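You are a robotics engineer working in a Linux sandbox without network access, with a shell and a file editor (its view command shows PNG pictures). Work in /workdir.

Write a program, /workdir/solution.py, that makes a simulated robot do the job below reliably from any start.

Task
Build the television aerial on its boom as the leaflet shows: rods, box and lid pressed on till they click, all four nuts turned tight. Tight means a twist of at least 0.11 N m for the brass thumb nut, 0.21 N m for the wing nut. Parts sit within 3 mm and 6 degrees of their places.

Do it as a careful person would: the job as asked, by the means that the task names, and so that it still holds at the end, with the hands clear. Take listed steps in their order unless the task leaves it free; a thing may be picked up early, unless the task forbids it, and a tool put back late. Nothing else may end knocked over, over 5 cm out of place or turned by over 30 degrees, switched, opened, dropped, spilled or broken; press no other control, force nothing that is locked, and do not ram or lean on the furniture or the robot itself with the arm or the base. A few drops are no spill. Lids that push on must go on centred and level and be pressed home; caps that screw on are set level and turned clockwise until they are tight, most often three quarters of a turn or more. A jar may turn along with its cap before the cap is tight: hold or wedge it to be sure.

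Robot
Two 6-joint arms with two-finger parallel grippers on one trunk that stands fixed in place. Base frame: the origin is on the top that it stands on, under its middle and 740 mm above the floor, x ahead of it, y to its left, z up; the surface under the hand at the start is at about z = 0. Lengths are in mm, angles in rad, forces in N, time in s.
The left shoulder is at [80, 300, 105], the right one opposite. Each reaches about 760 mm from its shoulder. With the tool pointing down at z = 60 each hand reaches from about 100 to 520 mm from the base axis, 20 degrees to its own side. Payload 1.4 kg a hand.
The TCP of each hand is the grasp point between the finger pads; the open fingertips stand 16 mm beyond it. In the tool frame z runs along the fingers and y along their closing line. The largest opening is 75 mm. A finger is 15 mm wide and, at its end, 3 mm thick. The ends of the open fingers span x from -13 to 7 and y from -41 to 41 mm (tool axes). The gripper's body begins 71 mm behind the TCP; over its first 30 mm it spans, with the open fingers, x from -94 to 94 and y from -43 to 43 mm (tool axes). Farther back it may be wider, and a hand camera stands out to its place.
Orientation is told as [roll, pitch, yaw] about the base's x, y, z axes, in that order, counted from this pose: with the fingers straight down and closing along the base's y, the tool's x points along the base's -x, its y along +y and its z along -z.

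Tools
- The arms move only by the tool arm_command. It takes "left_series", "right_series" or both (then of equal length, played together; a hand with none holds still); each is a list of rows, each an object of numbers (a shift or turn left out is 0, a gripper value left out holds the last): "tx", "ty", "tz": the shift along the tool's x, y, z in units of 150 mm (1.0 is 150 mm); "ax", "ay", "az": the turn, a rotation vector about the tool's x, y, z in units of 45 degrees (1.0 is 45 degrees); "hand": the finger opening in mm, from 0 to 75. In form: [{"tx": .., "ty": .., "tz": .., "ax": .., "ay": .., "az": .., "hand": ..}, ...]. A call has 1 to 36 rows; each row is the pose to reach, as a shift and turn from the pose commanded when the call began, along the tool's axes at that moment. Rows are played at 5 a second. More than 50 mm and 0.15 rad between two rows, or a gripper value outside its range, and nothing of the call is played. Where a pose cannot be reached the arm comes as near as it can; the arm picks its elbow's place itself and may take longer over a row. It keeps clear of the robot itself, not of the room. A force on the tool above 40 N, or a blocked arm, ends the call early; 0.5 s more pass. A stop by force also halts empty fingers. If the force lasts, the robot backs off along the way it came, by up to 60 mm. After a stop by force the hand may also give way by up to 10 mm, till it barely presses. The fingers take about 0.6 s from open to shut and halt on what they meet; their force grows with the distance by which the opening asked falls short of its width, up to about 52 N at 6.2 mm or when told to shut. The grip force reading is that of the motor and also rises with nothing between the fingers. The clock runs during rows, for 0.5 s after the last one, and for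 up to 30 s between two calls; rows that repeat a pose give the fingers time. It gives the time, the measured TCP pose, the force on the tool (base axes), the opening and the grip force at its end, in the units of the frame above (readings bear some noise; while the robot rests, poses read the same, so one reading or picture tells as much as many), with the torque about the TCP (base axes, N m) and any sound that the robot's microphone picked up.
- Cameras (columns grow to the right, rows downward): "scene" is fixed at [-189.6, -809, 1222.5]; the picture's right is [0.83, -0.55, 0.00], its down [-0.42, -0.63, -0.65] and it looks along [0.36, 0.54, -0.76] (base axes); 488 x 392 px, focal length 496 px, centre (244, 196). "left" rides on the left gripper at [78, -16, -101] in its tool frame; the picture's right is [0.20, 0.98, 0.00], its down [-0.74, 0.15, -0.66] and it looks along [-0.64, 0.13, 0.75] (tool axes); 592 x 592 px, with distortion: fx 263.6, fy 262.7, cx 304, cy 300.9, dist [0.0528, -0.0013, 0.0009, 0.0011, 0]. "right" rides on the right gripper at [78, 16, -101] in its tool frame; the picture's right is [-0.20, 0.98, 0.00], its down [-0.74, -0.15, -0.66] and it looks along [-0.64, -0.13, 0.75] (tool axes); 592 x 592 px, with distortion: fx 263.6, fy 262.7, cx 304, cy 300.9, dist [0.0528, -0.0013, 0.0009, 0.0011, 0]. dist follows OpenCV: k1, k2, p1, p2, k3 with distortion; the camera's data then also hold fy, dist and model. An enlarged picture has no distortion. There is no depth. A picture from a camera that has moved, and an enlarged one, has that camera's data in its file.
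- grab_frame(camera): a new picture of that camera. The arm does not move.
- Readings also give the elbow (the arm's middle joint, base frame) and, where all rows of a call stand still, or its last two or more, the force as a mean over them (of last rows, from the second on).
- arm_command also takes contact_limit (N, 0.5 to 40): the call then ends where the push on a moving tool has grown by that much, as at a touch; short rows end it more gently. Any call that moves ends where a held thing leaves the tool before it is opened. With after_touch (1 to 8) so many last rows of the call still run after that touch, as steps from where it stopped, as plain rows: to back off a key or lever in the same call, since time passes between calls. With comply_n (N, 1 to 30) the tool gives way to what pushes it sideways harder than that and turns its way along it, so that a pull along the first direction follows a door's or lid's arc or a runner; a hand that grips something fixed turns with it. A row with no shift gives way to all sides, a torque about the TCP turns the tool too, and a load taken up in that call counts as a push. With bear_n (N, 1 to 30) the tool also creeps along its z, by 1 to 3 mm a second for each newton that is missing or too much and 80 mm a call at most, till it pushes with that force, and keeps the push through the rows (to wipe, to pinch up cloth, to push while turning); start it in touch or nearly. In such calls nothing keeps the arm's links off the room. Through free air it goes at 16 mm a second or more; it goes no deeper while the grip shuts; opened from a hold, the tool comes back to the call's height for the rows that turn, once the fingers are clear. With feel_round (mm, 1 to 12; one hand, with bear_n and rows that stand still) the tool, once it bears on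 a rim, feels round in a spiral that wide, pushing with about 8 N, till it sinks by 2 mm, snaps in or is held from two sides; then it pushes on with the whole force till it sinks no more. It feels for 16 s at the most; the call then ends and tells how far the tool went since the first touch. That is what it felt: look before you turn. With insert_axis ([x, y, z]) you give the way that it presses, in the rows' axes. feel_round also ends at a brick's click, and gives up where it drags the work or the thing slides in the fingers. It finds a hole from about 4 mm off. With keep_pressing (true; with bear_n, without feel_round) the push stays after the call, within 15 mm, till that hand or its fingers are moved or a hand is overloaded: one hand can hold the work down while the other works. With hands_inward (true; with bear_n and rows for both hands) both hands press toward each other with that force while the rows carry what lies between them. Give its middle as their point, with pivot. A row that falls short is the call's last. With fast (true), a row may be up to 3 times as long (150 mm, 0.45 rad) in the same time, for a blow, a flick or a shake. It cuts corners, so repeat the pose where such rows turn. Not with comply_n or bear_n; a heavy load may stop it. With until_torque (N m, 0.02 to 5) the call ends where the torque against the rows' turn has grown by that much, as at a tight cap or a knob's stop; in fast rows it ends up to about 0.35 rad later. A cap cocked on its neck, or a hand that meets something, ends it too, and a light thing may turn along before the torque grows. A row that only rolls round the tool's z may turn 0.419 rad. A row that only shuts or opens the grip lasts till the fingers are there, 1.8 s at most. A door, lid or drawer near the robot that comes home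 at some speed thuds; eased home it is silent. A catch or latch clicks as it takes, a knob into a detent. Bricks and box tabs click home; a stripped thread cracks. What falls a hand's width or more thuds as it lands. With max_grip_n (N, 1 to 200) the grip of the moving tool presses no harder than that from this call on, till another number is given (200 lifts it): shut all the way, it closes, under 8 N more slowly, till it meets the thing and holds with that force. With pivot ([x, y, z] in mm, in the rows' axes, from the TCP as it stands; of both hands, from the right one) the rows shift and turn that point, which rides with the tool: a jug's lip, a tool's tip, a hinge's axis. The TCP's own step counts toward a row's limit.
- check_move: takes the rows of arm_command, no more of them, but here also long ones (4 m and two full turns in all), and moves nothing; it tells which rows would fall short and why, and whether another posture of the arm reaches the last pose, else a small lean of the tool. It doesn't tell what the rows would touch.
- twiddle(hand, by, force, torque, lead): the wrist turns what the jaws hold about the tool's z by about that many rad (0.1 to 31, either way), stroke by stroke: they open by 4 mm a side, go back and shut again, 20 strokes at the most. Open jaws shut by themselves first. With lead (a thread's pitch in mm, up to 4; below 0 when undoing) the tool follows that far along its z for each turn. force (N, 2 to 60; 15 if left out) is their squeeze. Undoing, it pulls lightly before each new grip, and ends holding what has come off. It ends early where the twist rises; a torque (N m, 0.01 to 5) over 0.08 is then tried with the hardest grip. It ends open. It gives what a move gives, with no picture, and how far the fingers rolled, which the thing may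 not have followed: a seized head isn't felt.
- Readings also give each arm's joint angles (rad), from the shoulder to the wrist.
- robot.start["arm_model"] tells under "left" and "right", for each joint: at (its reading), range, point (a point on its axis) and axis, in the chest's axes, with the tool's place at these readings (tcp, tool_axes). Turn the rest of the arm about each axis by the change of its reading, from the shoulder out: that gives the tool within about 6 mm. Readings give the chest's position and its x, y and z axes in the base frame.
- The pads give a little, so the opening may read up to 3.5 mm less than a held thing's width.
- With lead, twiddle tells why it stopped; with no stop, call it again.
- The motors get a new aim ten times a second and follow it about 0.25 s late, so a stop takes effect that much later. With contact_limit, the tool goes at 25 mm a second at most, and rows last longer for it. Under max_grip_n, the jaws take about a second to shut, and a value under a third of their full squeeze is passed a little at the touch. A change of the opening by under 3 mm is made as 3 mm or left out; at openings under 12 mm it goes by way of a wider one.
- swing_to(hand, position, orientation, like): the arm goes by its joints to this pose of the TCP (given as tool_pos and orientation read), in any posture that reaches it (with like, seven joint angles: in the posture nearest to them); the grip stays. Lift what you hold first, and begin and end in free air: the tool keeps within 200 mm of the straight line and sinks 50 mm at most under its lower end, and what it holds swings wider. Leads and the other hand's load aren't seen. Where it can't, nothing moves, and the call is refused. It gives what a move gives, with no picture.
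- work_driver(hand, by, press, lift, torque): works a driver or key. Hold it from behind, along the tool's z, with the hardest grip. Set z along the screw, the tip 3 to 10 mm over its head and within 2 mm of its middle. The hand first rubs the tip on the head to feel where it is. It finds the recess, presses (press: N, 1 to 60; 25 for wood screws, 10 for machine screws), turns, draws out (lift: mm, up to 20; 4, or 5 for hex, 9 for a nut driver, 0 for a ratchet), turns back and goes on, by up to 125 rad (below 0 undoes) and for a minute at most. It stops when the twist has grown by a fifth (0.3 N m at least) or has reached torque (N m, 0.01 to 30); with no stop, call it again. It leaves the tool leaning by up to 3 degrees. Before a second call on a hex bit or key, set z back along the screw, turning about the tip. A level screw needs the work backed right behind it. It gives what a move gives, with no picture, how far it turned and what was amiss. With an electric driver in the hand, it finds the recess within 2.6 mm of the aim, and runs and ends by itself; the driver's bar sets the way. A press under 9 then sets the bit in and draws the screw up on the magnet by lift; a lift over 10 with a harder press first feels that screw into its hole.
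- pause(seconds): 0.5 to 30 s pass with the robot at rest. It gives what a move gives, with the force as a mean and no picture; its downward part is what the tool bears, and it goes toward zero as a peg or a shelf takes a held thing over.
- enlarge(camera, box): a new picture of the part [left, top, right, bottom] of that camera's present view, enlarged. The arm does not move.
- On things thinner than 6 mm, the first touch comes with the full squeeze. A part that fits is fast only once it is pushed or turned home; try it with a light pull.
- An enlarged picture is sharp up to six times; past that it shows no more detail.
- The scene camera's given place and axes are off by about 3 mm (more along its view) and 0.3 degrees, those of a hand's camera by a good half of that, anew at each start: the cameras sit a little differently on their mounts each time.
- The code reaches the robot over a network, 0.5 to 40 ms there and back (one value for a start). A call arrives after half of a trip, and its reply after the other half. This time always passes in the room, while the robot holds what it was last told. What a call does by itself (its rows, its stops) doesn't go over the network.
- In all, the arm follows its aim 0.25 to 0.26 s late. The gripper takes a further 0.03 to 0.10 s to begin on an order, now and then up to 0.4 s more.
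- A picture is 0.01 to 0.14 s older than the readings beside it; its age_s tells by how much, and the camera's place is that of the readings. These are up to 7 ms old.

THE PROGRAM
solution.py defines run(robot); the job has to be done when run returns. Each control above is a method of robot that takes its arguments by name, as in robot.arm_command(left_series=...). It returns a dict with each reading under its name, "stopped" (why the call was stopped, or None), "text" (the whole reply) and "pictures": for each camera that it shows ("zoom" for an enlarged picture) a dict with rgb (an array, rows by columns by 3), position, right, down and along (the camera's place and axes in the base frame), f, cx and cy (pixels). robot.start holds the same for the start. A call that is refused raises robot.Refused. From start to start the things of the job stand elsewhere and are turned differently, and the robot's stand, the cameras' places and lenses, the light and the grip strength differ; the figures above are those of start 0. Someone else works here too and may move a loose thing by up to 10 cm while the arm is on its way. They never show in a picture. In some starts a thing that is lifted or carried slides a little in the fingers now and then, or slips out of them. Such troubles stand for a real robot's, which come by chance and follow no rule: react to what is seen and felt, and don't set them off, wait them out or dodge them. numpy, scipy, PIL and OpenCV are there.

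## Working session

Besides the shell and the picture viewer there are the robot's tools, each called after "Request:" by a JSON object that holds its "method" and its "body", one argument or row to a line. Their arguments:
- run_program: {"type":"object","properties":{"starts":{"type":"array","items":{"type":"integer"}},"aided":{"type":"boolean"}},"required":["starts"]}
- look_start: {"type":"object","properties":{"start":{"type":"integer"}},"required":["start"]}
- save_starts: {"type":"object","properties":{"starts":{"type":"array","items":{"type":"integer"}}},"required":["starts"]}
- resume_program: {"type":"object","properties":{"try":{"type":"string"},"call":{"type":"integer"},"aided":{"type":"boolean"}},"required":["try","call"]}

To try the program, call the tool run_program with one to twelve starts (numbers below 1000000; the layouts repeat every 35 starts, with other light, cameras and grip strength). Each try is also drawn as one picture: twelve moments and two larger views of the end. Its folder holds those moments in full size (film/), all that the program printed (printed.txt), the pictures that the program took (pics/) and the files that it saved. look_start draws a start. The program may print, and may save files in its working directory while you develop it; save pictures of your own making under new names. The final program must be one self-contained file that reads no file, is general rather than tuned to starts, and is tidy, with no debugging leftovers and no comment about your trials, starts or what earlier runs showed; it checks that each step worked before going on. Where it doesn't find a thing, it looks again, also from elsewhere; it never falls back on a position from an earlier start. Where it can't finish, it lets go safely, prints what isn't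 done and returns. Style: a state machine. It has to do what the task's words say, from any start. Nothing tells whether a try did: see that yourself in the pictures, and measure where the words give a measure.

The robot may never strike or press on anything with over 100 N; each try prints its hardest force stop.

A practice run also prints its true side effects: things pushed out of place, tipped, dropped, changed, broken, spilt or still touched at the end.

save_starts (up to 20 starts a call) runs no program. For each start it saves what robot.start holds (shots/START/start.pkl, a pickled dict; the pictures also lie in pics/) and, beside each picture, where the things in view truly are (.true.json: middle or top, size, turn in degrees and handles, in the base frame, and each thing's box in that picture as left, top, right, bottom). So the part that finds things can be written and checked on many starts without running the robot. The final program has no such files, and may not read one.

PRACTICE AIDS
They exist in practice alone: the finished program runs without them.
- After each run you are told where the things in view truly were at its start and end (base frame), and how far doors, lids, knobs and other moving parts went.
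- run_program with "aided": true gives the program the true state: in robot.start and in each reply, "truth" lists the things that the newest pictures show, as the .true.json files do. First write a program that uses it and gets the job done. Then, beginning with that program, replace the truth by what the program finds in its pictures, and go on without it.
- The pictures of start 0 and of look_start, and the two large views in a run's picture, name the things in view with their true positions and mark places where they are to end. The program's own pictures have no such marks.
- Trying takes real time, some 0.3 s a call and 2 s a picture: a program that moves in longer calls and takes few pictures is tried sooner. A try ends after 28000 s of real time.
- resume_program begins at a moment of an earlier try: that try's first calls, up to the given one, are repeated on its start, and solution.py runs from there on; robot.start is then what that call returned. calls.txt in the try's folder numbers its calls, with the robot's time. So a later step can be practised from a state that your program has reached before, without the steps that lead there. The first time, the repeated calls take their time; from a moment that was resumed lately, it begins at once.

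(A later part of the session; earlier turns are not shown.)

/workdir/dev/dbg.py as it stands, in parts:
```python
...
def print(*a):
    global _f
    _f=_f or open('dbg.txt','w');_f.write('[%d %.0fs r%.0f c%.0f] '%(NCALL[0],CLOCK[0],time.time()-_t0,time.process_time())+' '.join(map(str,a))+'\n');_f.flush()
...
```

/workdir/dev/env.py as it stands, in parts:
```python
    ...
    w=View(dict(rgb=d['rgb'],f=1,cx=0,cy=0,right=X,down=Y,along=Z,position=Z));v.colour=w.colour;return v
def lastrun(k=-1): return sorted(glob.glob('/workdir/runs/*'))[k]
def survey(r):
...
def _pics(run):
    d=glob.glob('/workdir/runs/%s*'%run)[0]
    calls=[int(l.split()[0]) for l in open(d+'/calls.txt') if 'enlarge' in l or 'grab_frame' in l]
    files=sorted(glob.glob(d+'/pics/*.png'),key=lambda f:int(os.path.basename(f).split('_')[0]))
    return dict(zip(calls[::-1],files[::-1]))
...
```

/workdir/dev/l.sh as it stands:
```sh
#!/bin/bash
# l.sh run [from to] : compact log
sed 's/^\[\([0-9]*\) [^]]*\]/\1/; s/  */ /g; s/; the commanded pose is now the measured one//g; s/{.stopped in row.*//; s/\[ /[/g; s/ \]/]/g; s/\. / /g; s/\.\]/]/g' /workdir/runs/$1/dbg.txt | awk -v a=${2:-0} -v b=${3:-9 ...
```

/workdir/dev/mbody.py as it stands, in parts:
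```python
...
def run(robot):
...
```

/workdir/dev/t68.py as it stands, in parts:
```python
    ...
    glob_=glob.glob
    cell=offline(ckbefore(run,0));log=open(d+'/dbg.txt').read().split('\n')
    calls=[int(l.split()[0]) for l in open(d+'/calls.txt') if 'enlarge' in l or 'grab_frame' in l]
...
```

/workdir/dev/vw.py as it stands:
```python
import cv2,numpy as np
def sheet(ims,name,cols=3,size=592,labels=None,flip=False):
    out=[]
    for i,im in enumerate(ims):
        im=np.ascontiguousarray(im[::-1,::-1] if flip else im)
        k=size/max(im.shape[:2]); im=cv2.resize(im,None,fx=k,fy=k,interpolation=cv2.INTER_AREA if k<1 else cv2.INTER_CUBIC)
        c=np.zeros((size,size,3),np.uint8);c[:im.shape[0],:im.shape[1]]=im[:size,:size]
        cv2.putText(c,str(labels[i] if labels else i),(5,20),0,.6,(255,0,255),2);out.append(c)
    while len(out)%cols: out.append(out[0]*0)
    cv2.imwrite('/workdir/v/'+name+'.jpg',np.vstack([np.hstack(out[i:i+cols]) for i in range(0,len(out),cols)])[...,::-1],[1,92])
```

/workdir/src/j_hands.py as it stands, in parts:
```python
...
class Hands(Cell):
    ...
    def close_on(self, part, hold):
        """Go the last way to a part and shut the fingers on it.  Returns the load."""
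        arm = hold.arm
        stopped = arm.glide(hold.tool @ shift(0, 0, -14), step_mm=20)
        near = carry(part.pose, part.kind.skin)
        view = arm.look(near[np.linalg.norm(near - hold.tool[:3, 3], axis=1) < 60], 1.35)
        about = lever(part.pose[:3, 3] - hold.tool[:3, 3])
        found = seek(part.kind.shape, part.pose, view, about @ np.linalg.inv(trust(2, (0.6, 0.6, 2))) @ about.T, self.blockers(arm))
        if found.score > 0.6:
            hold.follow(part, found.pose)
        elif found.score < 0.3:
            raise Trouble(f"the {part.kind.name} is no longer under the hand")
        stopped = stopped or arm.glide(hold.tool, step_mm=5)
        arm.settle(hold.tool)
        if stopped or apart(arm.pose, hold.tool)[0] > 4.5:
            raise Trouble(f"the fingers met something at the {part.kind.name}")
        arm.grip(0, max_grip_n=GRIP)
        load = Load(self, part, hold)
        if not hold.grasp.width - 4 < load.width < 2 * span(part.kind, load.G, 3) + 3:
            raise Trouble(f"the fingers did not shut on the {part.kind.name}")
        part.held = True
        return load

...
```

```bash
cd /workdir && sed -n '/^def rod_shape/,$p' src/b_shapes.py; cat dev/t54.py; sed -n '/^def trust/,$p' src/c_vision.py
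```

```text
def rod_shape(half, tone):
    items = [box((-11.75, 11.75), (-7.8, 7.8), (0, 16), tone, 1.45), *clip(7.9, tone, 11.8, 1.4)]
    for s in (1, -1):
        items += [weighted(0.2, tube((s * 11, 0, 4.6), (s * (half - 2.9), 0, 4.6), GLEAM, "metal", ends=False)),
                  weighted(1.5, tube((s * (half - 2.9), 0, 4.6), (s * (half + 2.9), 0, 4.6), 3.1, tone))]
    return Shape(*items)


def block_shape():
    items = []
    for s in (1, -1):
        items += [tube((0, s * 26, 0), (0, s * 26, 22), 10, "black"), hole((0, s * 26, 22), Z, 3.4),
                  prism([(0, 0), (s * 21, 0), (s * 21, 20), (s * 14, 20), (0, 7)], 0, (-9, 9), "black")]
    return Shape(*items)


def strap_shape():
    items = [prism([(-8, 16), (8, 16), (6.5, 12), (-6.5, 12)], 0, (-9, 9), "steel")]
    for s in (1, -1):
        items += [tube((0, s * 26, 0), (0, s * 26, 4), 10, "steel"), hole((0, s * 26, 4), Z, 3.4),
                  prism([(s * 8, 16), (s * 6.5, 12), (s * 17, 0.3), (s * 19, 4)], 0, (-9, 9), "steel")]
    return Shape(*items)


def wing_nut_shape():
    wings = [prism([(s * 4.5, 2.5), (s * 15, 13), (s * 15, 22), (s * 9, 22), (s * 4.7, 11)], 1, (-1.5, 1.5), "steel")
             for s in (1, -1)]
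    return Shape(tube((0, 0, 0), (0, 0, 9), 6, "steel"), hole((0, 0, 0), -Z, 4), hole((0, 0, 9), Z, 3), *wings)


def thumb_nut_shape():
    return Shape(tube((0, 0, 0), (0, 0, 17), 7.1, "brass"), hole((0, 0, 17), Z, 2.05), hole((0, 0, 0), -Z, 3))


def base_shape():
    items = [box((-38.4, 38.4), (-21.3, 21.3), (0, 3), "yellow", 0.7), box((-34.8, 34.8), (-17.8, 17.8), (0.5, 9), "yellow", 2)]
    for x in TERMINALS:
        items += [tube((x, 0, 8), (x, 0, 26), 1.8, "brass", ends=False), tube((x, 0, 26), (x, 0, 27), 1.8, "brass", end_radius=1.1)]
    return Shape(*items, *clip(15, "yellow"))


def dipole_shape():
    items = [box((-11.8, 11.8), (-6.9, 6.9), (0, 28), "black", 1.8)]
    for s in (1, -1):
        bend = [(s * (82.5 + 17.7 * math.sin(a)), 17.7 * (math.cos(a) - 1), 11.5) for a in np.linspace(0, math.pi, 8)]
        path = [(s * 11, 0, 11.5), *bend, (s * 28, -35.4, 11.5)]
        items += [weighted(0.3, tube(a, b, GLEAM, "metal", ends=False)) for a, b in zip(path, path[1:])]
        items += [tube((s * 22, -35.4, 8.6), (s * 22, -35.4, 13.4), 6.8, "metal"), hole((s * 22, -35.4, 13.4), Z, 2.1)]
    return Shape(*items)


def board_shape():
    return Shape(box((-29, 29), (-11, 11), (0, 1.6), "green"), box((-6, 6), (-7.2, 7.2), (0.6, 13), "black", 2.8),
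                 *[hole((x, 0, 1.6), Z, 2.5) for x in TERMINALS])


def lid_shape():
    mouth = np.array([(x, y, 0) for x, y in ((-36, -19), (36, -19), (36, 19), (-36, 19))])
    notches = [Rim(np.array([(s * 38.5, y, z) for y, z in ((-4.9, 0), (-4.9, 11.6), (4.9, 11.6), (4.9, 0))]), s * X) for s in (1, -1)]
    return Shape(box((-38.5, 38.5), (-21.4, 21.4), (0, 33.6), "yellow"), box((-38.5, 38.5), (-21.4, 21.4), (33, 35), "yellow", 0.8),
                 Rim(mouth, -Z), *notches)


BOOM = Shape(*boom_items())
STEP = Shape(box((-15, 65), (315, 377), (0, 6), "wood"), box((-15, 65), (315, 338), (5, 14), "wood"))
LEAFLET = Shape(prism([(0, 0), (3, 0), (145, 265), (142, 265)], 1, (-212, 212), "white"))


from env import *
for k in KINDS:
    points=k.shape.points;planes=np.unique(ConvexHull(points).equations.round(3),axis=0);downs=[];out=[]
    rows=[]
    for *down,offset in planes:
        down=unit(down);T=pose(R=rot(X*math.pi if down[2]>.9999 else unit(cross(down,-Z))*angle_between(down,-Z)))
        P,b=carry(T,points),carry(T,k.balance);foot=P[P[:,2]<P[:,2].min()+.15,:2]-b[:2]
        st=cv2.pointPolygonTest(cv2.convexHull(foot.astype(np.float32)),(0,0),True);h=b[2]-P[:,2].min();rows.append((st/h,down,h))
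    for r,down,h in sorted(rows,key=lambda r:-r[0]):
        if r>-.15 and all(angle_between(down,d)>.1 for d in downs):
            downs+=[t[:3,:3]@down for t in k.twins];have=any(angle_between(-rest[2,:3],t[:3,:3]@down)<.1 for rest in k.rests for t in k.twins)
            out.append('%s%s %.2f h%.1f'%('*' if have else '',down.round(2).tolist(),r,h))
    print(k.name,k.balance.round(1),' | '.join(out))
def trust(shift_mm, turn_deg, axes=np.eye(3)):
    """Information matrix of a nudge with these standard deviations along the given axes."""
    sigma = np.r_[np.broadcast_to(shift_mm, 3), np.broadcast_to(turn_deg, 3) * DEG]
    both = np.kron(np.eye(2), axes)
    return both @ np.diag(sigma ** -2.0) @ both.T


def fit(shape, start, views, prior, blockers=(), spreads=(1.5, 1.0, 0.6, 0.35, 0.2, 0.2), expected=None, count=300):
    """Move the shape from its start pose until its edges lie on those of the views.

    The spreads (mm) tell how far an edge is sought in each round; the prior ties the result to the
    expected pose.  Blur makes a shape look a little fatter or thinner, so that is fitted too."""
    T, expected = start, start if expected is None else expected
    result = Fit(T, 0.0, 0, np.zeros((6, 6)))
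    for i, spread in enumerate(spreads):
        if i % 2 == 0:
            lines = [(view, outline(shape, T, view, blockers, count)) for view in views]
        rows = []
        for view, line in lines:
            if len(line.points) > 3:
                uv, normal, scale = trace(line, T, view)
                width = np.hypot(spread * scale, 0.7)
                offset, clear = edge_offsets(view, uv, normal, width)
                sigma = np.hypot(0.06 * scale, 0.25) * math.sqrt(count / 25)
                J = slopes(line, T, view, normal)
                swell = np.sign(np.einsum("ij,ij->i", J[:, :3] @ T[:3, :3], line.inward)) * np.hypot(0.08 * scale, 0.3)
                rows.append(np.c_[J, swell, offset, clear, width, sigma])
        if not rows:
            break
        rows = np.vstack(rows)
        J, (offset, clear, width, sigma) = rows[:, :7], rows[:, 7:].T
        d, pull = np.zeros(7), np.r_[prior @ gap(T, expected), 0]
        for tight in (2.0, 1.3, 1.0, 0.8):
            good = clear / (1 + ((offset - J @ d) / (tight * width)) ** 2) ** 2
            info = (J.T * (good / sigma ** 2)) @ J + np.diag(np.eye(7)[6])
            d = np.linalg.solve(info + np.pad(prior, (0, 1)), J.T @ (good * offset / sigma ** 2) + pull)
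        T, info = nudge(T, d[:6]), info[:6, :6] - np.outer(info[:6, 6], info[:6, 6]) / info[6, 6]
        result = Fit(T, float(np.mean(clear * (np.abs(offset - J @ d) < 1.2 * width))), len(rows), info)
    return result


def match(line, poses, view, spread):
    """For each pose, the share of the outline that lies on edges, give or take spread (mm)."""
    M = inv(view.pose) @ np.array(poses)
    C = np.einsum("kij,nj->kni", M[:, :3, :3], line.points) + M[:, None, :3, 3]
    uv = view.pixels(C)
    way = view.pixels(C + 0.2 * np.einsum("kij,nj->kni", M[:, :3, :3], line.ways)) - uv
    way /= np.linalg.norm(way, axis=2, keepdims=True) + 1e-12
    shrink = min(1.0, 1.5 * np.median(C[..., 2]) / (spread * view.f[0]))
    across = view.read((uv + 0.5) * shrink - 0.5, view.edge_field(shrink))
    return np.mean((way[..., 1] ** 2 - way[..., 0] ** 2) * across[..., 0] - 2 * way[..., 0] * way[..., 1] * across[..., 1], 1)


def sweep(line, T, view, reach, grain):
    """Shift an outline across the view, by up to reach mm in steps of about grain mm, to where it matches best.

    Returns the score, and the pose with its pixel before and after the shift."""
    uv, normal, scales = trace(line, T, view)
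    scale, inside = np.median(scales), view.inside(uv)
    shrink = min(1.0, 1.25 ** -round(math.log(grain * scale, 1.25)))
    n = min(int(reach * scale * shrink) + 1, 30)
    windows = np.lib.stride_tricks.sliding_window_view(view.padded_field(shrink), (2 * n + 1, 2 * n + 1), (0, 1))
    u, v = np.rint((uv[inside] + 0.5) * shrink - 0.5).astype(int).T + 32 - n
    turns = np.c_[normal[:, 0] ** 2 - normal[:, 1] ** 2, 2 * normal[:, 0] * normal[:, 1]][inside].astype(np.float32)
    dy, dx = np.mgrid[-n:n + 1, -n:n + 1]
    score = np.tensordot(turns, windows[v, u], 2) / len(uv) * (1 - 0.1 * (dx ** 2 + dy ** 2) / n ** 2)
    best, middle = np.argmax(score), uv.mean(0)
    return score.flat[best], (T, middle, middle + np.array([dx.flat[best], dy.flat[best]]) / shrink)


def swung(view, T, was, now):
    """The pose, swung about the camera so that what showed at one pixel shows at another."""
    eye, (was, now) = view.pose[:3, 3], view.rays([was, now])
    return pose(eye, rot(cross(unit(was), unit(now)))) @ pose(-eye) @ T


def slide(shape, starts, view, reach, blockers=(), count=160, keep=3):
    """The poses at which the shape matches best, when shifted across the view by up to reach mm from each start."""
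    lines = [(outline(shape, T, view, blockers, count), T) for T in starts]
    found = [sweep(line, T, view, reach, reach / 24) for line, T in lines if len(line.points) >= 10]
    return [swung(view, *shifted) for _, shifted in sorted(found, key=lambda item: -item[0])[:keep]]


def seek(shape, expected, view, covariance, blockers=(), count=400):
    """Fit a shape whose pose is known within this covariance, from the likeliest of many starts."""
    line = outline(shape, expected, view, blockers, 200)
    if len(line.points) < 10:
        return Fit(expected, 0.0, 0, np.zeros((6, 6)))
    middle = carry(expected, line.points.mean(0))
    to_middle, ray = lever(middle - expected[:3, 3]), unit(middle - view.pose[:3, 3])
    there = to_middle @ covariance @ to_middle.T
    across = np.eye(3) - np.outer(ray, ray)
    reach = 1.7 * math.sqrt(np.linalg.eigvalsh(across @ there[:3, :3] @ across)[-1])
    spin, step = 1.5 * math.sqrt(ray @ there[3:, 3:] @ ray), 1.5 / line.points.std(0).max()
    turned = [pose(middle) @ turn(ray, k * step) @ pose(-middle) @ expected
              for k in range(-int(spin / step), int(spin / step) + 1)]
    starts = [expected] + slide(shape, turned, view, max(reach, 1.5), blockers)
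    first = min(max(reach / 3, 1.0), 4.0)
    fits = [fit(shape, T, [view], np.linalg.inv(covariance), blockers, np.geomspace(first, 0.25, 8), expected, count)
            for T in starts]
    return max(fits, key=lambda found: found.score)
```

```bash
cd /workdir && export OMP_NUM_THREADS=1; grep -n "no longer under" runs/035*/dbg.txt | sed 's/ [0-9]*s r[0-9]* c[0-9]*//; s/dbg.txt:[0-9]*://' | cut -c6-60 | tr '\n' ';'; cat > dev/t71.py <<'EOF'
from env import *
import re
ims=[]
for run in('035_start1','035_start4','035_start5','035_start8','035_start14'):
    d='/workdir/runs/'+run
    calls=[int(l.split()[0]) for l in open(d+'/calls.txt') if 'enlarge' in l or 'grab_frame' in l]
    files=sorted(glob.glob(d+'/pics/*.png'),key=lambda f:int(os.path.basename(f).split('_')[0]));P=dict(zip(calls[::-1],files[::-1]))
    ns=[int(l[1:].split()[0]) for l in open(d+'/dbg.txt') if 'no longer under' in l]
    for n in ns[:1]+ns[2:3]:
        for m in(n-2,n):
            if m in P:
                im=cv2.resize(cv2.imread(P[m]),(300,300));cv2.putText(im,f'{run[4:]} {m}',(5,20),0,.6,(255,0,255),2);ims.append(im)
ims=ims[:16];ims+=[ims[0]*0]*(-len(ims)%4)
cv2.imwrite('/workdir/v/a.jpg',np.vstack([np.hstack(ims[i:i+4]) for i in range(0,len(ims),4)]))
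EOF
cd dev && python t71.py
```

```text
035_start1/[1385] pick: the rod is no longer under the ;035_start1/[1393] pick: the rod is no longer under the ;035_start14/[1532] pick: the rod is no longer under the;035_start14/[1540] pick: the rod is no longer under the;035_start14/[1548] pick: the rod is no longer under the;035_start14/[1658] pick: the rod is no longer under the;035_start4/[1884] pick: the rod is no longer under the ;035_start4/[1898] pick: the rod is no longer under the ;035_start4/[1906] pick: the rod is no longer under the ;035_start4/[1917] pick: the rod is no longer under the ;035_start5/[2891] pick: the rod is no longer under the ;035_start5/[2899] pick: the rod is no longer under the ;035_start5/[2907] pick: the rod is no longer under the ;035_start8/[1622] pick: the rod is no longer under the ;035_start8/[1630] pick: the rod is no longer under the ;035_start8/[1642] pick: the rod is no longer under the ;
```

View /workdir/v/a.jpg

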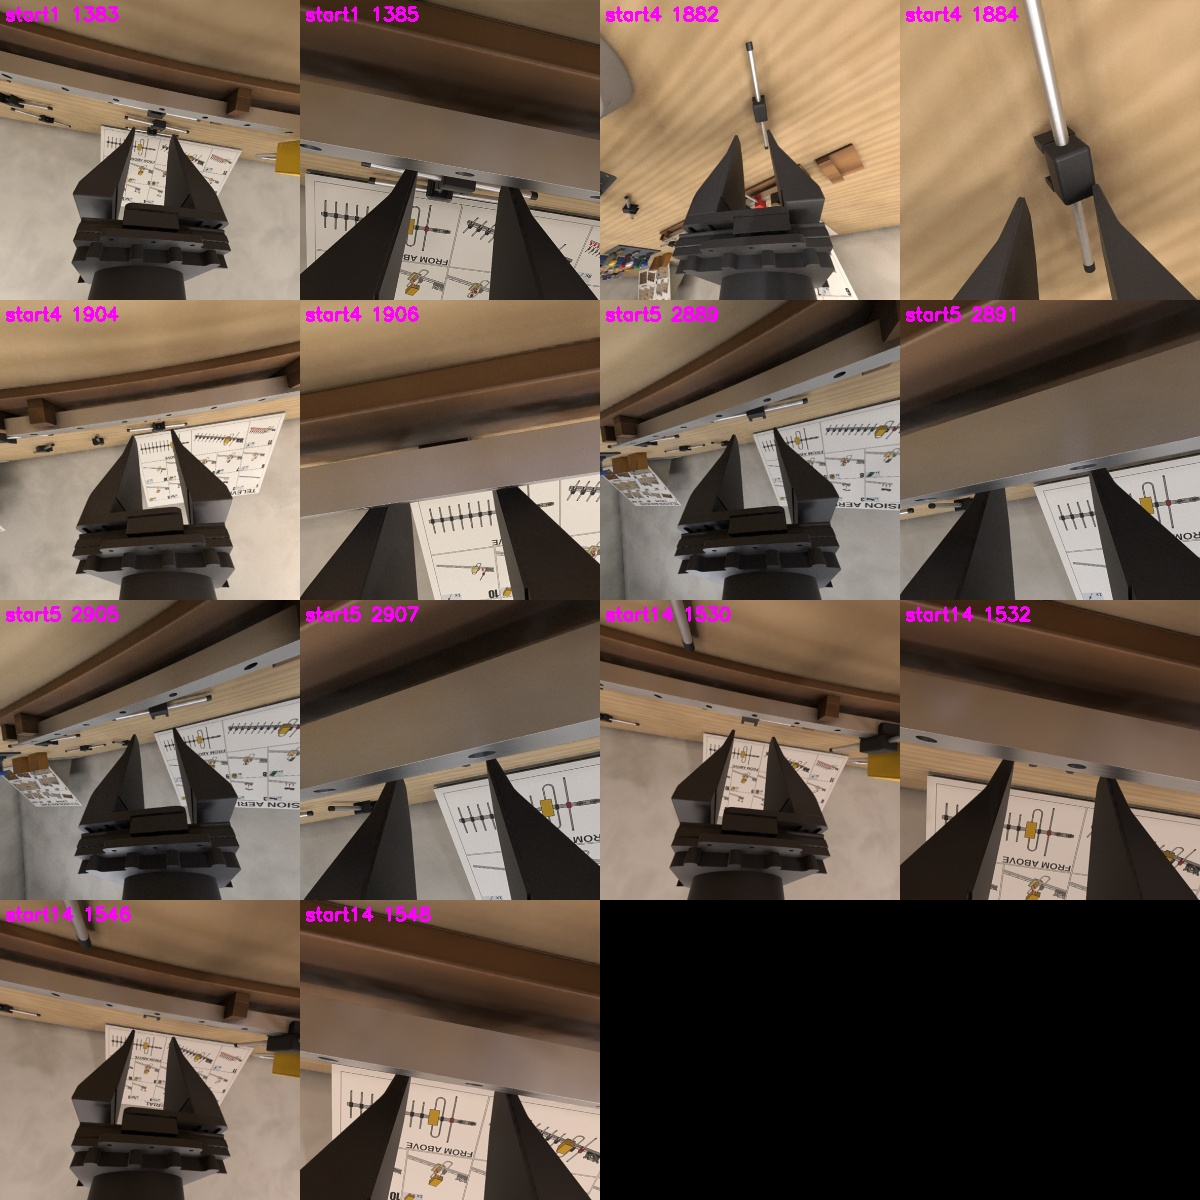

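```bash
cd /workdir && grep -n "> fit\|does not go on\|not clicked\|> tick_off" runs/035_start5/dbg.txt | sed 's/ [0-9]*s r[0-9]* c[0-9]*//; s/^[0-9]*://' | head -24 | tr '\n' ';'; echo; n=$(grep "> fit box base" runs/035_start5/dbg.txt | head -1 | sed 's/^\[\([0-9]*\).*/\1/'); W=140 dev/l.sh 035_start5 $((n-3)) $((n+215))
```

```text
[125] > fit clamp block;[156] > tick_off clamp block;[164] > fit strap;[200] > tick_off strap;[266] > fit wing nut;[407] > tick_off wing nut;[474] > fit wing nut;[811] > tick_off wing nut;[897] > fit box base;[1490] fit: the box base does not go on;[1528] > fit box base;[1993] press: the box base has not clicked;[2026] > fit box base;[2059] > tick_off box base;[2091] > fit dipole;[2114] > tick_off dipole;[2133] > fit board;[2155] > tick_off board;[2177] > fit thumb nut;[2383] > tick_off thumb nut;[2401] > fit thumb nut;[2569] > tick_off thumb nut;[2613] > fit lid;[2638] > tick_off lid;
894 settled [-0.08 1.97 2.15] -> [1.93 3.2 2.48 0.07 -0.29 -0.12] calls 24 F [-0.9 -1.5 -1.6]
897 held box base True [0.92, 0.91] G [-2.9 0 -2.9 -0.3 -0.2 0.1] gap 35.0
897 > fit box base
900 look 0.92 [-2.9 0 -2.9 -0.4 -0.2 0] guide 0.81 [0.9 -0.3 -0.1] off [0.4 3.9 29.4 0.5 0.3 -0.1] T[330, -85, 69] 90 1
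902 look 0.93 [-3 0 -2.8 -0.3 -0.2 0] guide 0.73 [0.8 -0.6 -0.1] off [0.3 3.4 17.6 0.4 0.1 0.1] T[330, -85, 57] 90 1
910 look 0.91 [-3 0 -2.8 -0.3 -0.2 0] guide 0.78 [-0.1 -0.4 -0.1] off [-5.3 -3.4 13.9 -1.4 1.6 0.1] T[324, -92, 54] 90 1
918 look 0.93 [-3 -0 -2.7 -0.3 -0.2 0] guide 0.8 [0.2 0.6 -0.1] off [-0.6 -1 13.2 -0.6 0.6 0.1] T[329, -88, 53] 90 0
927 look 0.92 [-3 -0 -2.7 -0.4 -0.2 0] guide 0.8 [0.3 0.2 -0.1] off [-0.8 1.7 13 -0.1 0.9 0] T[329, -86, 52] 90 1
935 look 0.93 [-3 -0 -2.7 -0.3 -0.2 0] guide 0.78 [0.5 0.2 -0] off [-1.1 -0.5 12.6 -0.6 0.9 0] T[328, -88, 52] 90 0
942 look 0.92 [-3.2 0.1 -2.9 0.1 0.7 -0.1] guide 0.82 [-0.8 0.2 -0] off [1.5 1.3 8.1 -0.4 0.8 -0.1] T[330, -86, 48] 90 0
944 look 0.92 [-3.1 0.1 -3 0.1 0.7 -0.1] guide 0.78 [-0.1 0.4 -0] off [1 1.4 4.7 0.1 0.2 -0.1] T[330, -86, 45] 90 1
944 MISS [1 1.4] (0, 1)
946 look 0.92 [-3.1 0.1 -3 0 0.7 -0.1] guide 0.82 [-0.3 0.1 -0] off [0 0.8 13.9 -0.2 0.6 -0.1] T[329, -86, 54] 90 0
955 look 0.91 [-3.1 0.1 -3 0 0.7 -0.1] guide 0.8 [-0.1 0.3 -0] off [0.8 -0.6 14.1 -0.6 0.4 -0.1] T[330, -88, 54] 90 1
958 look 0.91 [-3.1 0.1 -2.9 0.1 0.6 -0.1] guide 0.8 [-0 0 -0.1] off [-0.6 1.6 14.6 0 0.9 -0.1] T[328, -86, 54] 90 1
965 look 0.92 [-3.2 0.1 -2.8 0 0.6 -0.1] guide 0.79 [0 0.6 -0.1] off [0.3 0.1 14.8 -0.5 0.6 -0.1] T[329, -87, 55] 90 0
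967 look 0.91 [-3.2 0.1 -2.8 0.1 1 -0.2] guide 0.83 [-0.4 0.2 -0.1] off [0.2 0.5 7.9 -1.2 1.6 -0.1] T[329, -87, 47] 90 1
969 look 0.91 [-3.2 0.1 -2.6 0.2 0.9 -0.2] guide 0.82 [0.5 0.9 -0.1] off [0.5 1.4 5.6 0.4 0 0.1] T[330, -86, 45] 90 1
969 MISS [0.5 1.4] (0, 1)
971 look 0.92 [-3.2 0.1 -2.6 0.2 0.9 -0.2] guide 0.8 [-0.1 0.8 -0.1] off [0.8 1.2 14.7 0.1 0.3 0.1] T[330, -86, 54] 90 1
976 look 0.91 [-3.1 0.1 -2.7 0.2 1 -0.2] guide 0.82 [-0.7 0.2 -0.1] off [-5.2 -2.8 15.3 -1.1 1.9 0.1] T[324, -90, 55] 90 1
985 look 0.92 [-3.2 0.1 -2.6 0.1 0.9 -0.2] guide 0.83 [-0.5 -0.1 -0.1] off [-0.5 -1.1 15.2 -0.9 0.9 0.1] T[328, -88, 55] 90 1
994 look 0.9 [-3.2 0.1 -2.7 0.2 1 -0.1] guide 0.8 [0.1 0.1 -0.1] off [-2.2 -1.5 14.2 -1.2 1.5 0.2] T[327, -89, 53] 90 1
1002 look 0.91 [-3.2 0.1 -2.7 0.2 0.9 -0.2] guide 0.84 [-0.8 -0.6 -0.1] off [-1.6 -1 12.7 -1.3 1.6 0.1] T[328, -88, 52] 90 1
1012 look 0.9 [-3.2 0.1 -2.6 0.2 0.8 -0.2] guide 0.78 [-0.1 -0.7 -0.1] off [0.7 1.8 7.9 -1.5 2.4 0.1] T[330, -86, 47] 90 1
1014 look 0.91 [-3.2 0.2 -2.6 0.3 0.9 -0.1] guide 0.77 [-0.2 -1 -0.1] off [0.8 3.3 5.1 0.6 -0 0.2] T[330, -85, 45] 90 2
1014 MISS [0.8 3.3] (0, 1)
1016 look 0.92 [-3.2 0.2 -2.5 0.4 0.8 -0.1] guide 0.78 [-0.6 0.8 -0.1] off [1.6 1.2 16.9 0.4 0.2 0.1] T[330, -86, 57] 90 1
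1019 look 0.87 [-3.1 0.2 -2.4 0.5 0.6 -0.1] guide 0.81 [-0.5 0.5 -0.1] off [-4.6 -2.5 13.8 -0.8 2.1 0.1] T[325, -90, 53] 90 1
1028 look 0.89 [-3.2 0.2 -2.4 0.4 0.7 -0.1] guide 0.79 [-0.6 0.6 -0.1] off [-2.3 -1.7 11.6 -0.9 1.7 0.1] T[327, -89, 51] 90 1
1037 look 0.91 [-3.2 0.2 -2.6 0.3 0.8 -0.1] guide 0.82 [-0.9 0 -0.1] off [-1.4 -0.9 10.7 -0.8 1.4 0] T[327, -89, 50] 90 0
1046 look 0.91 [-3.2 0.1 -2.6 0.2 0.8 -0.2] guide 0.8 [-0.1 -0.1 -0.1] off [-4 -2.7 13.3 -1.2 1.6 0] T[325, -90, 53] 90 1
1056 look 0.92 [-3.2 0.1 -2.5 0.2 0.8 -0.2] guide 0.81 [-0.3 -0.1 -0] off [-1.5 -0.4 10.9 -1.4 2.2 0] T[328, -88, 50] 90 1
1056 MISS [-1.3 -0.5] (1, 1)
1065 look 0.88 [-3.2 0.2 -2.4 0.3 0.7 -0.2] guide 0.78 [-0.5 0.5 0.2] off [-1.8 -0.4 11 -1.2 2.5 0.1] T[327, -87, 51] 90 1
1074 look 0.9 [-3.2 0.1 -2.4 0.2 0.8 -0.2] guide 0.8 [-0.3 0.2 0.2] off [-2.7 -1 13.1 -1.5 2.6 0.1] T[327, -88, 53] 90 2
1083 look 0.89 [-3.2 0.2 -2.4 0.3 0.7 -0.2] guide 0.8 [-0.2 -0.1 0.3] off [-4.7 -1.3 12.7 -1.5 3.1 0] T[325, -89, 52] 90 2
1092 look 0.91 [-3.1 0.2 -2.5 0.5 0.8 -0.1] guide 0.79 [-0.8 0.3 0.3] off [-4.5 -2.2 11.7 -1.5 3.2 0.2] T[325, -89, 52] 90 2
1094 look 0.9 [-3.2 0.1 -2.4 0.2 0.8 -0.2] guide 0.82 [-0.3 -0.3 0.3] off [-1.1 3 15.8 -0.4 0.8 0.3] T[328, -84, 55] 91 1
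1104 look 0.89 [-3.2 0.1 -2.4 0.3 0.8 -0.2] guide 0.77 [-0.2 -1 0.3] off [-1.3 3.8 10.4 -1.3 2 0.4] T[328, -84, 51] 91 1
1104 MISS [-1.4 3.9] (1, 1)
```

```bash
cd /workdir && cat > dev/t72.py <<'EOF'
import pickle,glob,sys,numpy as np
np.set_printoptions(precision=1,suppress=True,linewidth=200)
fs=sorted(glob.glob('/workdir/runs/%s/ck*'%sys.argv[1]));a,b=int(sys.argv[2]),int(sys.argv[3])
for f in fs:
    d=pickle.load(open(f,'rb'))
    if a<=d['n']<=b and d['active'] is not None:
        s=d['arms'][d['active']];print(f.split('/')[-1][:22].ljust(22),'LR'[d['active']],int(s['aim_known']),'fr',s['friction']*1e3,'dr',s['droop']*1e3,'aim-m',(s['aim']-s['motors'])*1e3)
EOF
python dev/t72.py 035_start5 100 2100; W=200 dev/l.sh 035_start5 800 894
```

```text
ck0111_choose_.pkl     R 1 fr [ 5.5 14.9  9.1 11.7 10.2  6.3] dr [-0.8 -1.6  4.4 -3.9 -0.8  0.2] aim-m [ 2.5 -0.8  7.9  2.6  2.3  1.6]
ck0125_fit_clamp_block L 1 fr [ 5.1 13.8 16.6 14.6 12.7 10.5] dr [ 1.6 -2.2  9.9 -9.7  0.4  2.8] aim-m [ 1.   0.9 -5.1 11.3 -0.8 -1.5]
ck0156_choose_clamp_bl L 1 fr [ 5.1 13.4 16.6 14.6 12.7 10.5] dr [ 1.6 -1.9  9.9 -9.7  0.4  2.8] aim-m [ 1.  -6.6  7.8  2.8  1.2 -2.4]
ck0164_fit_strap.pkl   L 1 fr [ 5.4 13.7 15.9 14.7 12.7 10.6] dr [ 2.  -2.2  9.3 -9.6  0.4  2.7] aim-m [-0.4  2.2 15.6 -8.5 -2.  -2. ]
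ck0200_choose_strap.pk L 1 fr [ 5.4 13.5 15.9 14.7 12.7 10.6] dr [ 2.  -2.   9.3 -9.6  0.4  2.7] aim-m [-0.2 -2.8 14.6 -5.2  1.   0.9]
ck0231_recover_wing_nu R 1 fr [ 5.7 14.1  8.2 12.3 10.6  6. ] dr [-1.1 -2.4  2.9 -3.3 -0.2 -0.1] aim-m [ 3.   7.9  0.1  1.3  4.2 -1.6]
ck0233_look_round_wing R 1 fr [ 5.7 14.1  8.2 12.3 10.6  6. ] dr [-1.1 -2.4  2.9 -3.3 -0.2 -0.1] aim-m [ 4.9  1.  -4.6 -3.7  3.2  9.9]
ck0235_choose_wing_nut R 1 fr [ 5.  13.   8.9 12.4 11.   5.5] dr [-0.4 -1.3  3.6 -3.4 -0.6  0.4] aim-m [-3.8 -4.9 -7.3  4.2  2.6 -3.3]
ck0253_choose_wing_nut R 1 fr [ 4.4 13.   9.7 13.  10.5  7.2] dr [ 0.1 -1.3  2.7 -2.9 -1.1  1.4] aim-m [-1.1  7.  -4.8  0.2 -1.2 -2.3]
ck0266_fit_wing_nut.pk L 1 fr [ 5.9 13.3 16.  14.7 12.7 10.7] dr [ 1.3 -0.9  9.2 -9.6  0.4  2.6] aim-m [ 1.3 -1.6  1.6  2.9 -0.8 -1.3]
ck0407_choose_wing_nut L 1 fr [ 6.1 12.  17.9 14.7 12.8 10.6] dr [ 1.5  0.3  7.3 -9.6  0.5  2.6] aim-m [-2.7 -7.6  3.4 -8.6 -0.8 -2.2]
ck0407_look_round_wing L 1 fr [ 6.1 12.  17.9 14.7 12.8 10.6] dr [ 1.5  0.3  7.3 -9.6  0.5  2.6] aim-m [-2.7 -7.6  3.4 -8.6 -0.8 -2.2]
ck0410_choose_wing_nut R 1 fr [ 4.7 14.2 12.4 14.1 10.1  7.3] dr [ 1.7 -2.5  5.4 -3.9 -0.9  1.3] aim-m [ -5.5  10.9 -17.9  12.6   1.5  -1.3]
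ck0410_look_round_wing R 1 fr [ 4.7 14.2 12.4 14.1 10.1  7.3] dr [ 1.7 -2.5  5.4 -3.9 -0.9  1.3] aim-m [ -5.5  10.9 -17.9  12.6   1.5  -1.3]
ck0412_choose_wing_nut R 1 fr [ 5.  15.  11.4 14.1 10.7  7. ] dr [ 1.4 -1.7  6.4 -3.9 -1.5  1.7] aim-m [  0.2  -2.6 -11.8   9.2   4.7  -3.5]
ck0422_recover_wing_nu R 1 fr [ 5.5 14.7 11.4 14.1 10.7  7.3] dr [ 1.9 -1.5  6.4 -3.9 -1.6  2. ] aim-m [-0.8  3.5 -4.4  3.9  2.6 -3.6]
ck0424_look_round_wing R 1 fr [ 5.5 14.7 11.4 14.1 10.7  7.3] dr [ 1.9 -1.5  6.4 -3.9 -1.6  2. ] aim-m [-6.2  4.  -6.6  3.9 -0.4 -0.8]
ck0426_choose_wing_nut R 1 fr [ 6.1 14.7  7.8 12.1 10.7  7.5] dr [ 2.5 -1.5  2.8 -1.9 -1.6  1.7] aim-m [ -6.  -14.   17.9  -9.3  -1.6  -0.4]
ck0426_look_round_wing R 1 fr [ 6.1 14.7  7.8 12.1 10.7  7.5] dr [ 2.5 -1.5  2.8 -1.9 -1.6  1.7] aim-m [ -6.  -14.   17.9  -9.3  -1.6  -0.4]
ck0428_choose_wing_nut R 1 fr [ 6.3 15.1  8.5 13.1 10.7  6.9] dr [ 2.3 -1.1  2.1 -0.9 -1.6  2.4] aim-m [-1.3 -1.   1.7 -5.   1.9 -6.2]
ck0456_choose_wing_nut R 1 fr [ 6.7 14.1 10.5 14.5 11.3  8.3] dr [ 2.8 -0.1  4.1 -2.3 -1.1  3.8] aim-m [ -3.8  -4.5  12.6 -13.3   7.1  -2.7]
ck0474_fit_wing_nut.pk L 1 fr [ 6.8  9.5 18.3 14.7 12.8 10.8] dr [ 0.9  2.8  6.9 -9.6  0.5  2.4] aim-m [-0.3 -1.2  2.2  1.9 -1.9 -1.7]
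ck0811_choose_wing_nut L 0 fr [ 6.8 10.8 18.3 14.7 12.8 10.8] dr [ 0.9  1.5  6.9 -9.6  0.5  2.4] aim-m [-0.5  1.8  5.9  4.5  1.1 -1.7]
ck0831_choose_box_base L 1 fr [ 6.8 14.4 18.3 14.5 13.4 10.5] dr [ 0.9 -2.1  6.9 -9.9 -0.1  2.1] aim-m [ 3.5  1.2 -1.3 -0.8  4.7  2. ]
ck0862_recover_box_bas R 1 fr [ 7.1 14.  12.9 14.5 10.5  6.7] dr [ 4.4 -0.2 -3.2 -2.3 -0.2  5.1] aim-m [-16.2 -10.2  21.2  -9.7   1.2 -11.4]
ck0863_look_round_box_ R 1 fr [ 7.1 14.  12.9 14.5 10.5  6.7] dr [ 4.4 -0.2 -3.2 -2.3 -0.2  5.1] aim-m [-12.   -2.7  22.6  -9.    1.6  -7.8]
ck0865_choose_box_base R 1 fr [ 7.1 12.1  9.1 12.3 10.5  6.6] dr [ 4.4  1.7 -7.  -0.1 -0.2  4.9] aim-m [ -6.5 -12.6  28.5 -12.3   8.6  -4.2]
ck0897_fit_box_base.pk R 1 fr [ 8.2 11.9 12.1 14.7 10.5  5.7] dr [  5.5   1.5 -10.    2.3  -0.2   5.8] aim-m [-11.1 -11.5  35.2 -19.3   3.8  -8.5]
ck1490_recover_box_bas R 1 fr [ 8.3 10.2  7.3 11.6 10.5  5.7] dr [  5.6   3.3 -14.8   5.4  -0.2   5.8] aim-m [ -5.   -4.3  45.1 -28.4   9.8  -2.5]
ck1499_choose_box_base R 1 fr [ 8.1 11.3 12.1 15.9 10.5  6.3] dr [  5.8   4.3 -19.6   9.8  -0.2   5.2] aim-m [  3.1 -16.4  64.  -43.7   7.5   3. ]
ck1528_fit_box_base.pk R 1 fr [ 9.5 12.1 16.8 19.7 12.   8. ] dr [  4.3   5.2 -24.4  13.5  -1.7   3.5] aim-m [ -2.7 -14.4  59.7 -37.5   5.3  -2.8]
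ck1993_recover_box_bas R 1 fr [ 9.5 11.7 16.8 19.7 12.   8. ] dr [  4.3   5.6 -24.4  13.5  -1.7   3.5] aim-m [  -5.   -26.2   60.2 -123.6   35.5   -4.8]
ck2002_choose_box_base R 1 fr [ 9.5 10.8 16.8 19.7 12.   8. ] dr [  4.3   6.5 -24.4  13.5  -1.7   3.5] aim-m [  6.7 -31.8  77.2 -48.    7.3  12. ]
ck2008_choose_box_base R 1 fr [ 9.5 10.8 20.1 21.3 12.   8. ] dr [  4.3   6.5 -21.1  11.9  -1.7   3.5] aim-m [ 0.2 -7.2  2.6 -2.8  0.1 -2.9]
ck2026_fit_box_base.pk R 1 fr [ 9.5 12.4 23.  22.5 12.   9.1] dr [  4.3   4.8 -18.2  10.8  -1.7   2.4] aim-m [-1.9 -4.7  7.5 -4.1  1.3 -1.7]
ck2059_choose_box_base R 1 fr [ 9.5 11.5 23.  22.5 12.   9.1] dr [  4.3   5.8 -18.2  10.8  -1.7   2.4] aim-m [ -0.1 -13.4  19.4  -9.2   5.1  -3.1]
ck2091_fit_dipole.pkl  L 1 fr [ 5.8 11.3 15.8 14.5 13.6 11. ] dr [-0.1 -2.4  9.4 -9.9 -0.3  1.6] aim-m [-0.3 -5.6  1.8 -3.  -0.1 -0.9]
808 tighten 0.40 [0.11, 0.18, 0.2, 0.22, 0.41, 0.33, 0.31, 0.36, 0.35, 0.34, 0.41, 0.45]
810 > check_seat wing nut
811 at_seat [-0.3 0.8 -0.8 0.3 -0.9 114.5] [0.35, 0.27, 0.27, 0.27]
811 > tick_off wing nut
811 true T[261, -173, 9] -101 0
811 > choose wing nut
811 chain box base [511 24 15] tilt 0 cost 2.06 left w 43 z [0.49 0.05 -0.87] 
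811 > approach box base
814 refind box base 0.65 moved [-6.05 2.48 -1.26 -0.06 0.12 0.32] vs rest [-2.38 -0.18 0.66]
814 hold.follow [-6.05 2.48 -1.26 -0.06 0.12 0.32] floor -2.6 score 0.27
814 > pick box base
816 hold.follow [1.81 1 -1.8 0.6 0.61 -0.03] floor -4.6 score 0.87
822 settled [0.07 -0.75 1.47] -> [0.13 0.22 0.51 0 0.35 -0.26] calls 5 F [-2.1 1.3 -0.4]
825 held box base True [0.87, 0.86] G [-0.1 0 -0.8 -0.1 0.2 0] gap 41.6
825 > put_down box base
825 dest ([185.0, -160.0, 11.0], 0)
831 true T[186, -157, 19] 120 0
831 > choose box base
831 chain box base [185 -160 16] tilt 0 cost 0.00 right w 35.6 z [0 0 -1] M
831 > approach box base
835 refind box base 0.72 moved [2.86 3.11 0.58 -0.14 0.31 -0.03] vs rest [0.58 -0.14 0.31]
835 hold.follow [2.86 3.11 0.58 -0.14 0.31 -0.03] floor 0.5 score 0.91
835 > pick box base
837 hold.follow [-1.39 1.72 0.25 -0.51 0.35 0.04] floor 0.6 score 0.89
862 settled [-1.23 3.72 1.67] -> [1.38 1.9 5.13 -0.94 -0.11 0.43] calls 24 F [-0.8 -0.9 -2]
862 pick: the fingers met something at the box base
862 > recover box base
863 > look_round box base
865 notice +box base[187 -156 16] 0.66
865 > choose box base
865 chain box base [187 -156 16] tilt 0 cost 0.70 right w 35.6 z [-0.01 0 -1] M
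865 > approach box base
867 refind box base 0.67 moved [-0.55 0.32 0.41 -0.39 -0.04 0.14] vs rest [0.69 -0.33 0.32]
867 hold.follow [-0.55 0.32 0.41 -0.39 -0.04 0.14] floor 0.6 score 0.89
867 > pick box base
869 hold.follow [0.59 -0.17 0.02 -0.37 0.28 -0.5] floor 0.4 score 0.88
894 settled [-0.08 1.97 2.15] -> [1.93 3.2 2.48 0.07 -0.29 -0.12] calls 24 F [-0.9 -1.5 -1.6]
```

```bash
cd /workdir && grep -n "out of reach, appr\|does not go on" runs/035_start14/dbg.txt | sed 's/ [0-9]*s r[0-9]* c[0-9]*//; s/^[0-9]*://' | cut -c1-60; python dev/t72.py 035_start14 2150 2950 | grep "fit\|recover" | cut -c1-160; n=$(grep "does not go on" runs/035_start14/dbg.txt | head -1 | sed 's/^\[\([0-9]*\).*/\1/'); W=140 dev/l.sh 035_start14 $((n-260)) $((n-150))
```

```text
[1348]    ! arm_command None {'left hand out of reach, appro
[1350]    ! arm_command None {'left hand out of reach, appro
[1352]    ! arm_command None {'left hand out of reach, appro
[1356]    ! arm_command None {'left hand out of reach, appro
[2516] fit: the rod does not go on
[2813] fit: the rod does not go on
ck2516_recover_rod.pkl R 1 fr [16.4  9.9 10.4  7.7  6.6  6.9] dr [-7.9 11.5 -7.5  1.6 -0.8  0.2] aim-m [ 12.5 -22.   59.8 -27.6   3.4   0.5]
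ck2541_fit_rod.pkl     R 1 fr [15.7 13.3 16.7 10.8  6.9  8. ] dr [ -7.5  14.9 -13.8   4.7  -1.2   0.5] aim-m [  4.9 -20.7  42.2 -13.1   1.6   0.2]
ck2813_recover_rod.pkl R 1 fr [15.7 13.3 13.8 10.6  6.9  8. ] dr [ -7.5  14.9 -10.8   4.4  -1.2   0.5] aim-m [  2.9 -12.9   9.5  -3.4   1.6   2.2]
ck2832_fit_rod.pkl     R 1 fr [15.7 14.1 13.8 10.6  6.9  8. ] dr [ -7.5  14.1 -10.8   4.4  -1.2   0.5] aim-m [ 2.9 -2.5  4.9  3.6 -0.4 -1.2]
2259 look 0.72 [0.8 -0.1 -2.3 -0.4 -0 -0.2] guide 0.69 [-1.2 0.5 0.3] off [1.5 0.7 14 -0.5 1 -0.2] T[331, 2, 49] -90 1
2259 MISS [2.3 0.6] (1, 1)
2260 look 0.69 [0.8 0 -2.3 -0 -0.2 0.2] guide 0.57 [-1.7 1.1 1.6] off [2.1 0.2 12.8 -0.2 1.1 0.2] T[331, 2, 49] -90 1
2263 look 0.69 [0.9 -0 -2.3 -0.2 -0.3 0.2] guide 0.56 [-2.3 0.8 1.6] off [-3.4 -5 13.3 -1.6 2.6 0.1] T[326, -3, 50] -90 2
2272 look 0.69 [0.8 -0.1 -2.4 -0.5 -0.3 -0.2] guide 0.58 [-2.3 0.7 1.5] off [-3.2 -4.6 13 -1.9 2.6 -0.3] T[326, -2, 49] -90 2
2281 look 0.69 [0.9 -0 -2.4 -0.2 -0.4 0.1] guide 0.6 [-1.8 0.4 1.5] off [-3.1 -3.8 13.7 -1.6 2.6 0] T[326, -2, 49] -90 2
2290 look 0.68 [0.9 -0.1 -2.4 -0.4 -0.3 -0.2] guide 0.62 [-2 0.7 1.5] off [-3 -4.2 12.9 -1.8 2.6 -0.2] T[326, -2, 49] -90 2
2300 look 0.7 [1 0 -2.5 -0.2 -0.2 -0] guide 0.59 [-2.1 0.8 1.4] off [-0.2 -1.8 11.3 -1.8 2.6 -0.2] T[329, 0, 47] -90 2
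2300 MISS [-0.3 -1.8] (1, 1)
2309 look 0.72 [0.9 -0.1 -2.5 -0.4 -0.1 -0.2] guide 0.58 [-0.9 0.8 1.4] off [-0.2 -1.7 13 -1.8 2.4 -0.4] T[329, 1, 49] -90 2
2318 look 0.7 [0.8 -0.1 -2.4 -0.4 0 -0.2] guide 0.56 [-1.8 0.1 1.4] off [-0.8 -2.3 12.4 -2.1 2.6 -0.4] T[329, 0, 48] -90 3
2327 look 0.65 [0.9 -0.1 -2.1 -0.2 -1.2 0.1] guide 0.6 [-1.3 0.5 1.4] off [-2.6 -3.5 13.9 -2.2 3.9 -0] T[327, -2, 49] -90 3
2329 look 0.7 [0.8 -0.1 -2.2 -0.1 -0.2 0.3] guide 0.6 [0.4 -1.4 1.3] off [0.5 3.9 15.8 0 -0.5 0.5] T[330, 5, 51] -89 1
2333 look 0.67 [0.7 -0.1 -2.1 -0.3 -0.1 0.3] guide 0.59 [-0.7 -0.9 1.3] off [-8 -9.4 16.1 -3.4 1.2 0.6] T[322, -8, 51] -90 3
2336 look 0.72 [0.6 0.1 -2.1 0.1 0.2 -0.1] guide 0.59 [-2.1 1.7 1.2] off [9.6 -1.2 12 -0.4 0.6 -1.1] T[339, 1, 48] -91 1
2336 MISS [9.6 -1.2] (1, 1)
2345 look 0.69 [0.5 0.1 -2.1 0 0.4 -0.1] guide 0.62 [-2.2 1.5 1.2] off [10.1 -0.9 13.2 -0.4 0.2 -1] T[340, 1, 49] -91 1
2350 look 0.7 [0.5 -0.2 -2.1 -0.7 0.4 -0.2] guide 0.57 [-3.1 -0.4 1.2] off [-6.8 -6.1 16.5 -2.2 4.6 -0.2] T[323, -5, 52] -90 5
2352 look 0.73 [0.6 -0.2 -2.2 -0.6 0.3 -0.2] guide 0.59 [0.7 -0.8 1.2] off [-1.8 3 15.2 -0.1 0.4 0.5] T[328, 5, 50] -89 1
2355 look 0.72 [0.7 -0.1 -2.3 -0.2 0 0.2] guide 0.57 [-1.2 -0 1.1] off [2.7 -0.4 13.3 -0.5 0 1] T[332, 2, 49] -89 0
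2364 look 0.69 [0.9 0.2 -2.4 0.2 -0.2 0.2] guide 0.66 [-1.4 -1.5 1.1] off [-19.7 -19.2 18.9 -4.9 5.3 -0.4] T[310, -18, 54] -90 7
```

```bash
cd /workdir && python dev/t72.py 035_start14 1000 2516 | grep " R " | awk 'NR%2==0' | sed 's/fr \[[^]]*\]//; s/  */ /g' | cut -c1-130 | tail -32; grep "^\[[0-9]* [^]]*\]    ! " runs/035_start14/dbg.txt | awk '{n=substr($1,2)+0; if(n>1400&&n<2516)print}' | sed 's/ [0-9]*s r[0-9]* c[0-9]*//' | cut -c1-200
```

```text
ck1663_choose_rod.pkl R 1 dr [-2.7 2.1 -4.5 2.2 -2.9 -0.1] aim-m [ 6.3 -1.1 18.3 -11.1 6.9 3.6]
ck1828_choose_rod.pkl R 1 dr [-4.7 3.6 -6.3 1. -0.3 1.6] aim-m [ 6.7 -18.5 19.6 -8.5 -0.6 1.8]
ck1986_choose_rod.pkl R 1 dr [-5.5 7.2 -7.3 1. 0. 2.1] aim-m [ 9.9 -0.4 16.2 5.9 0.7 -0.8]
ck2104_choose_rod.pkl R 1 dr [-7.7 9.7 -5.8 1.5 -0.2 1. ] aim-m [10.7 -9.1 13.8 4.9 4.9 -4.1]
ck2516_recover_rod.pkl R 1 dr [-7.9 11.5 -7.5 1.6 -0.8 0.2] aim-m [ 12.5 -22. 59.8 -27.6 3.4 0.5]
[1465]    ! arm_command None {'heard': 'snap'}
[1522]    ! arm_command None {'heard': 'snap'}
[1621]    ! arm_command None {'heard': 'snap'}
[1718]    ! arm_command None {'heard': 'snap'}
[1773]    ! arm_command None {'heard': 'snap'}
[1789]    ! arm_command stopped in row 29 (left hand): the held thing left the tool; the commanded pose is now the measured one {'heard': 'thud', 'stopped in row 29 (left hand)': 'the held thing left 
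[1982]    ! arm_command None {'heard': 'snap'}
[2061]    ! arm_command None {'heard': 'snap'}
```

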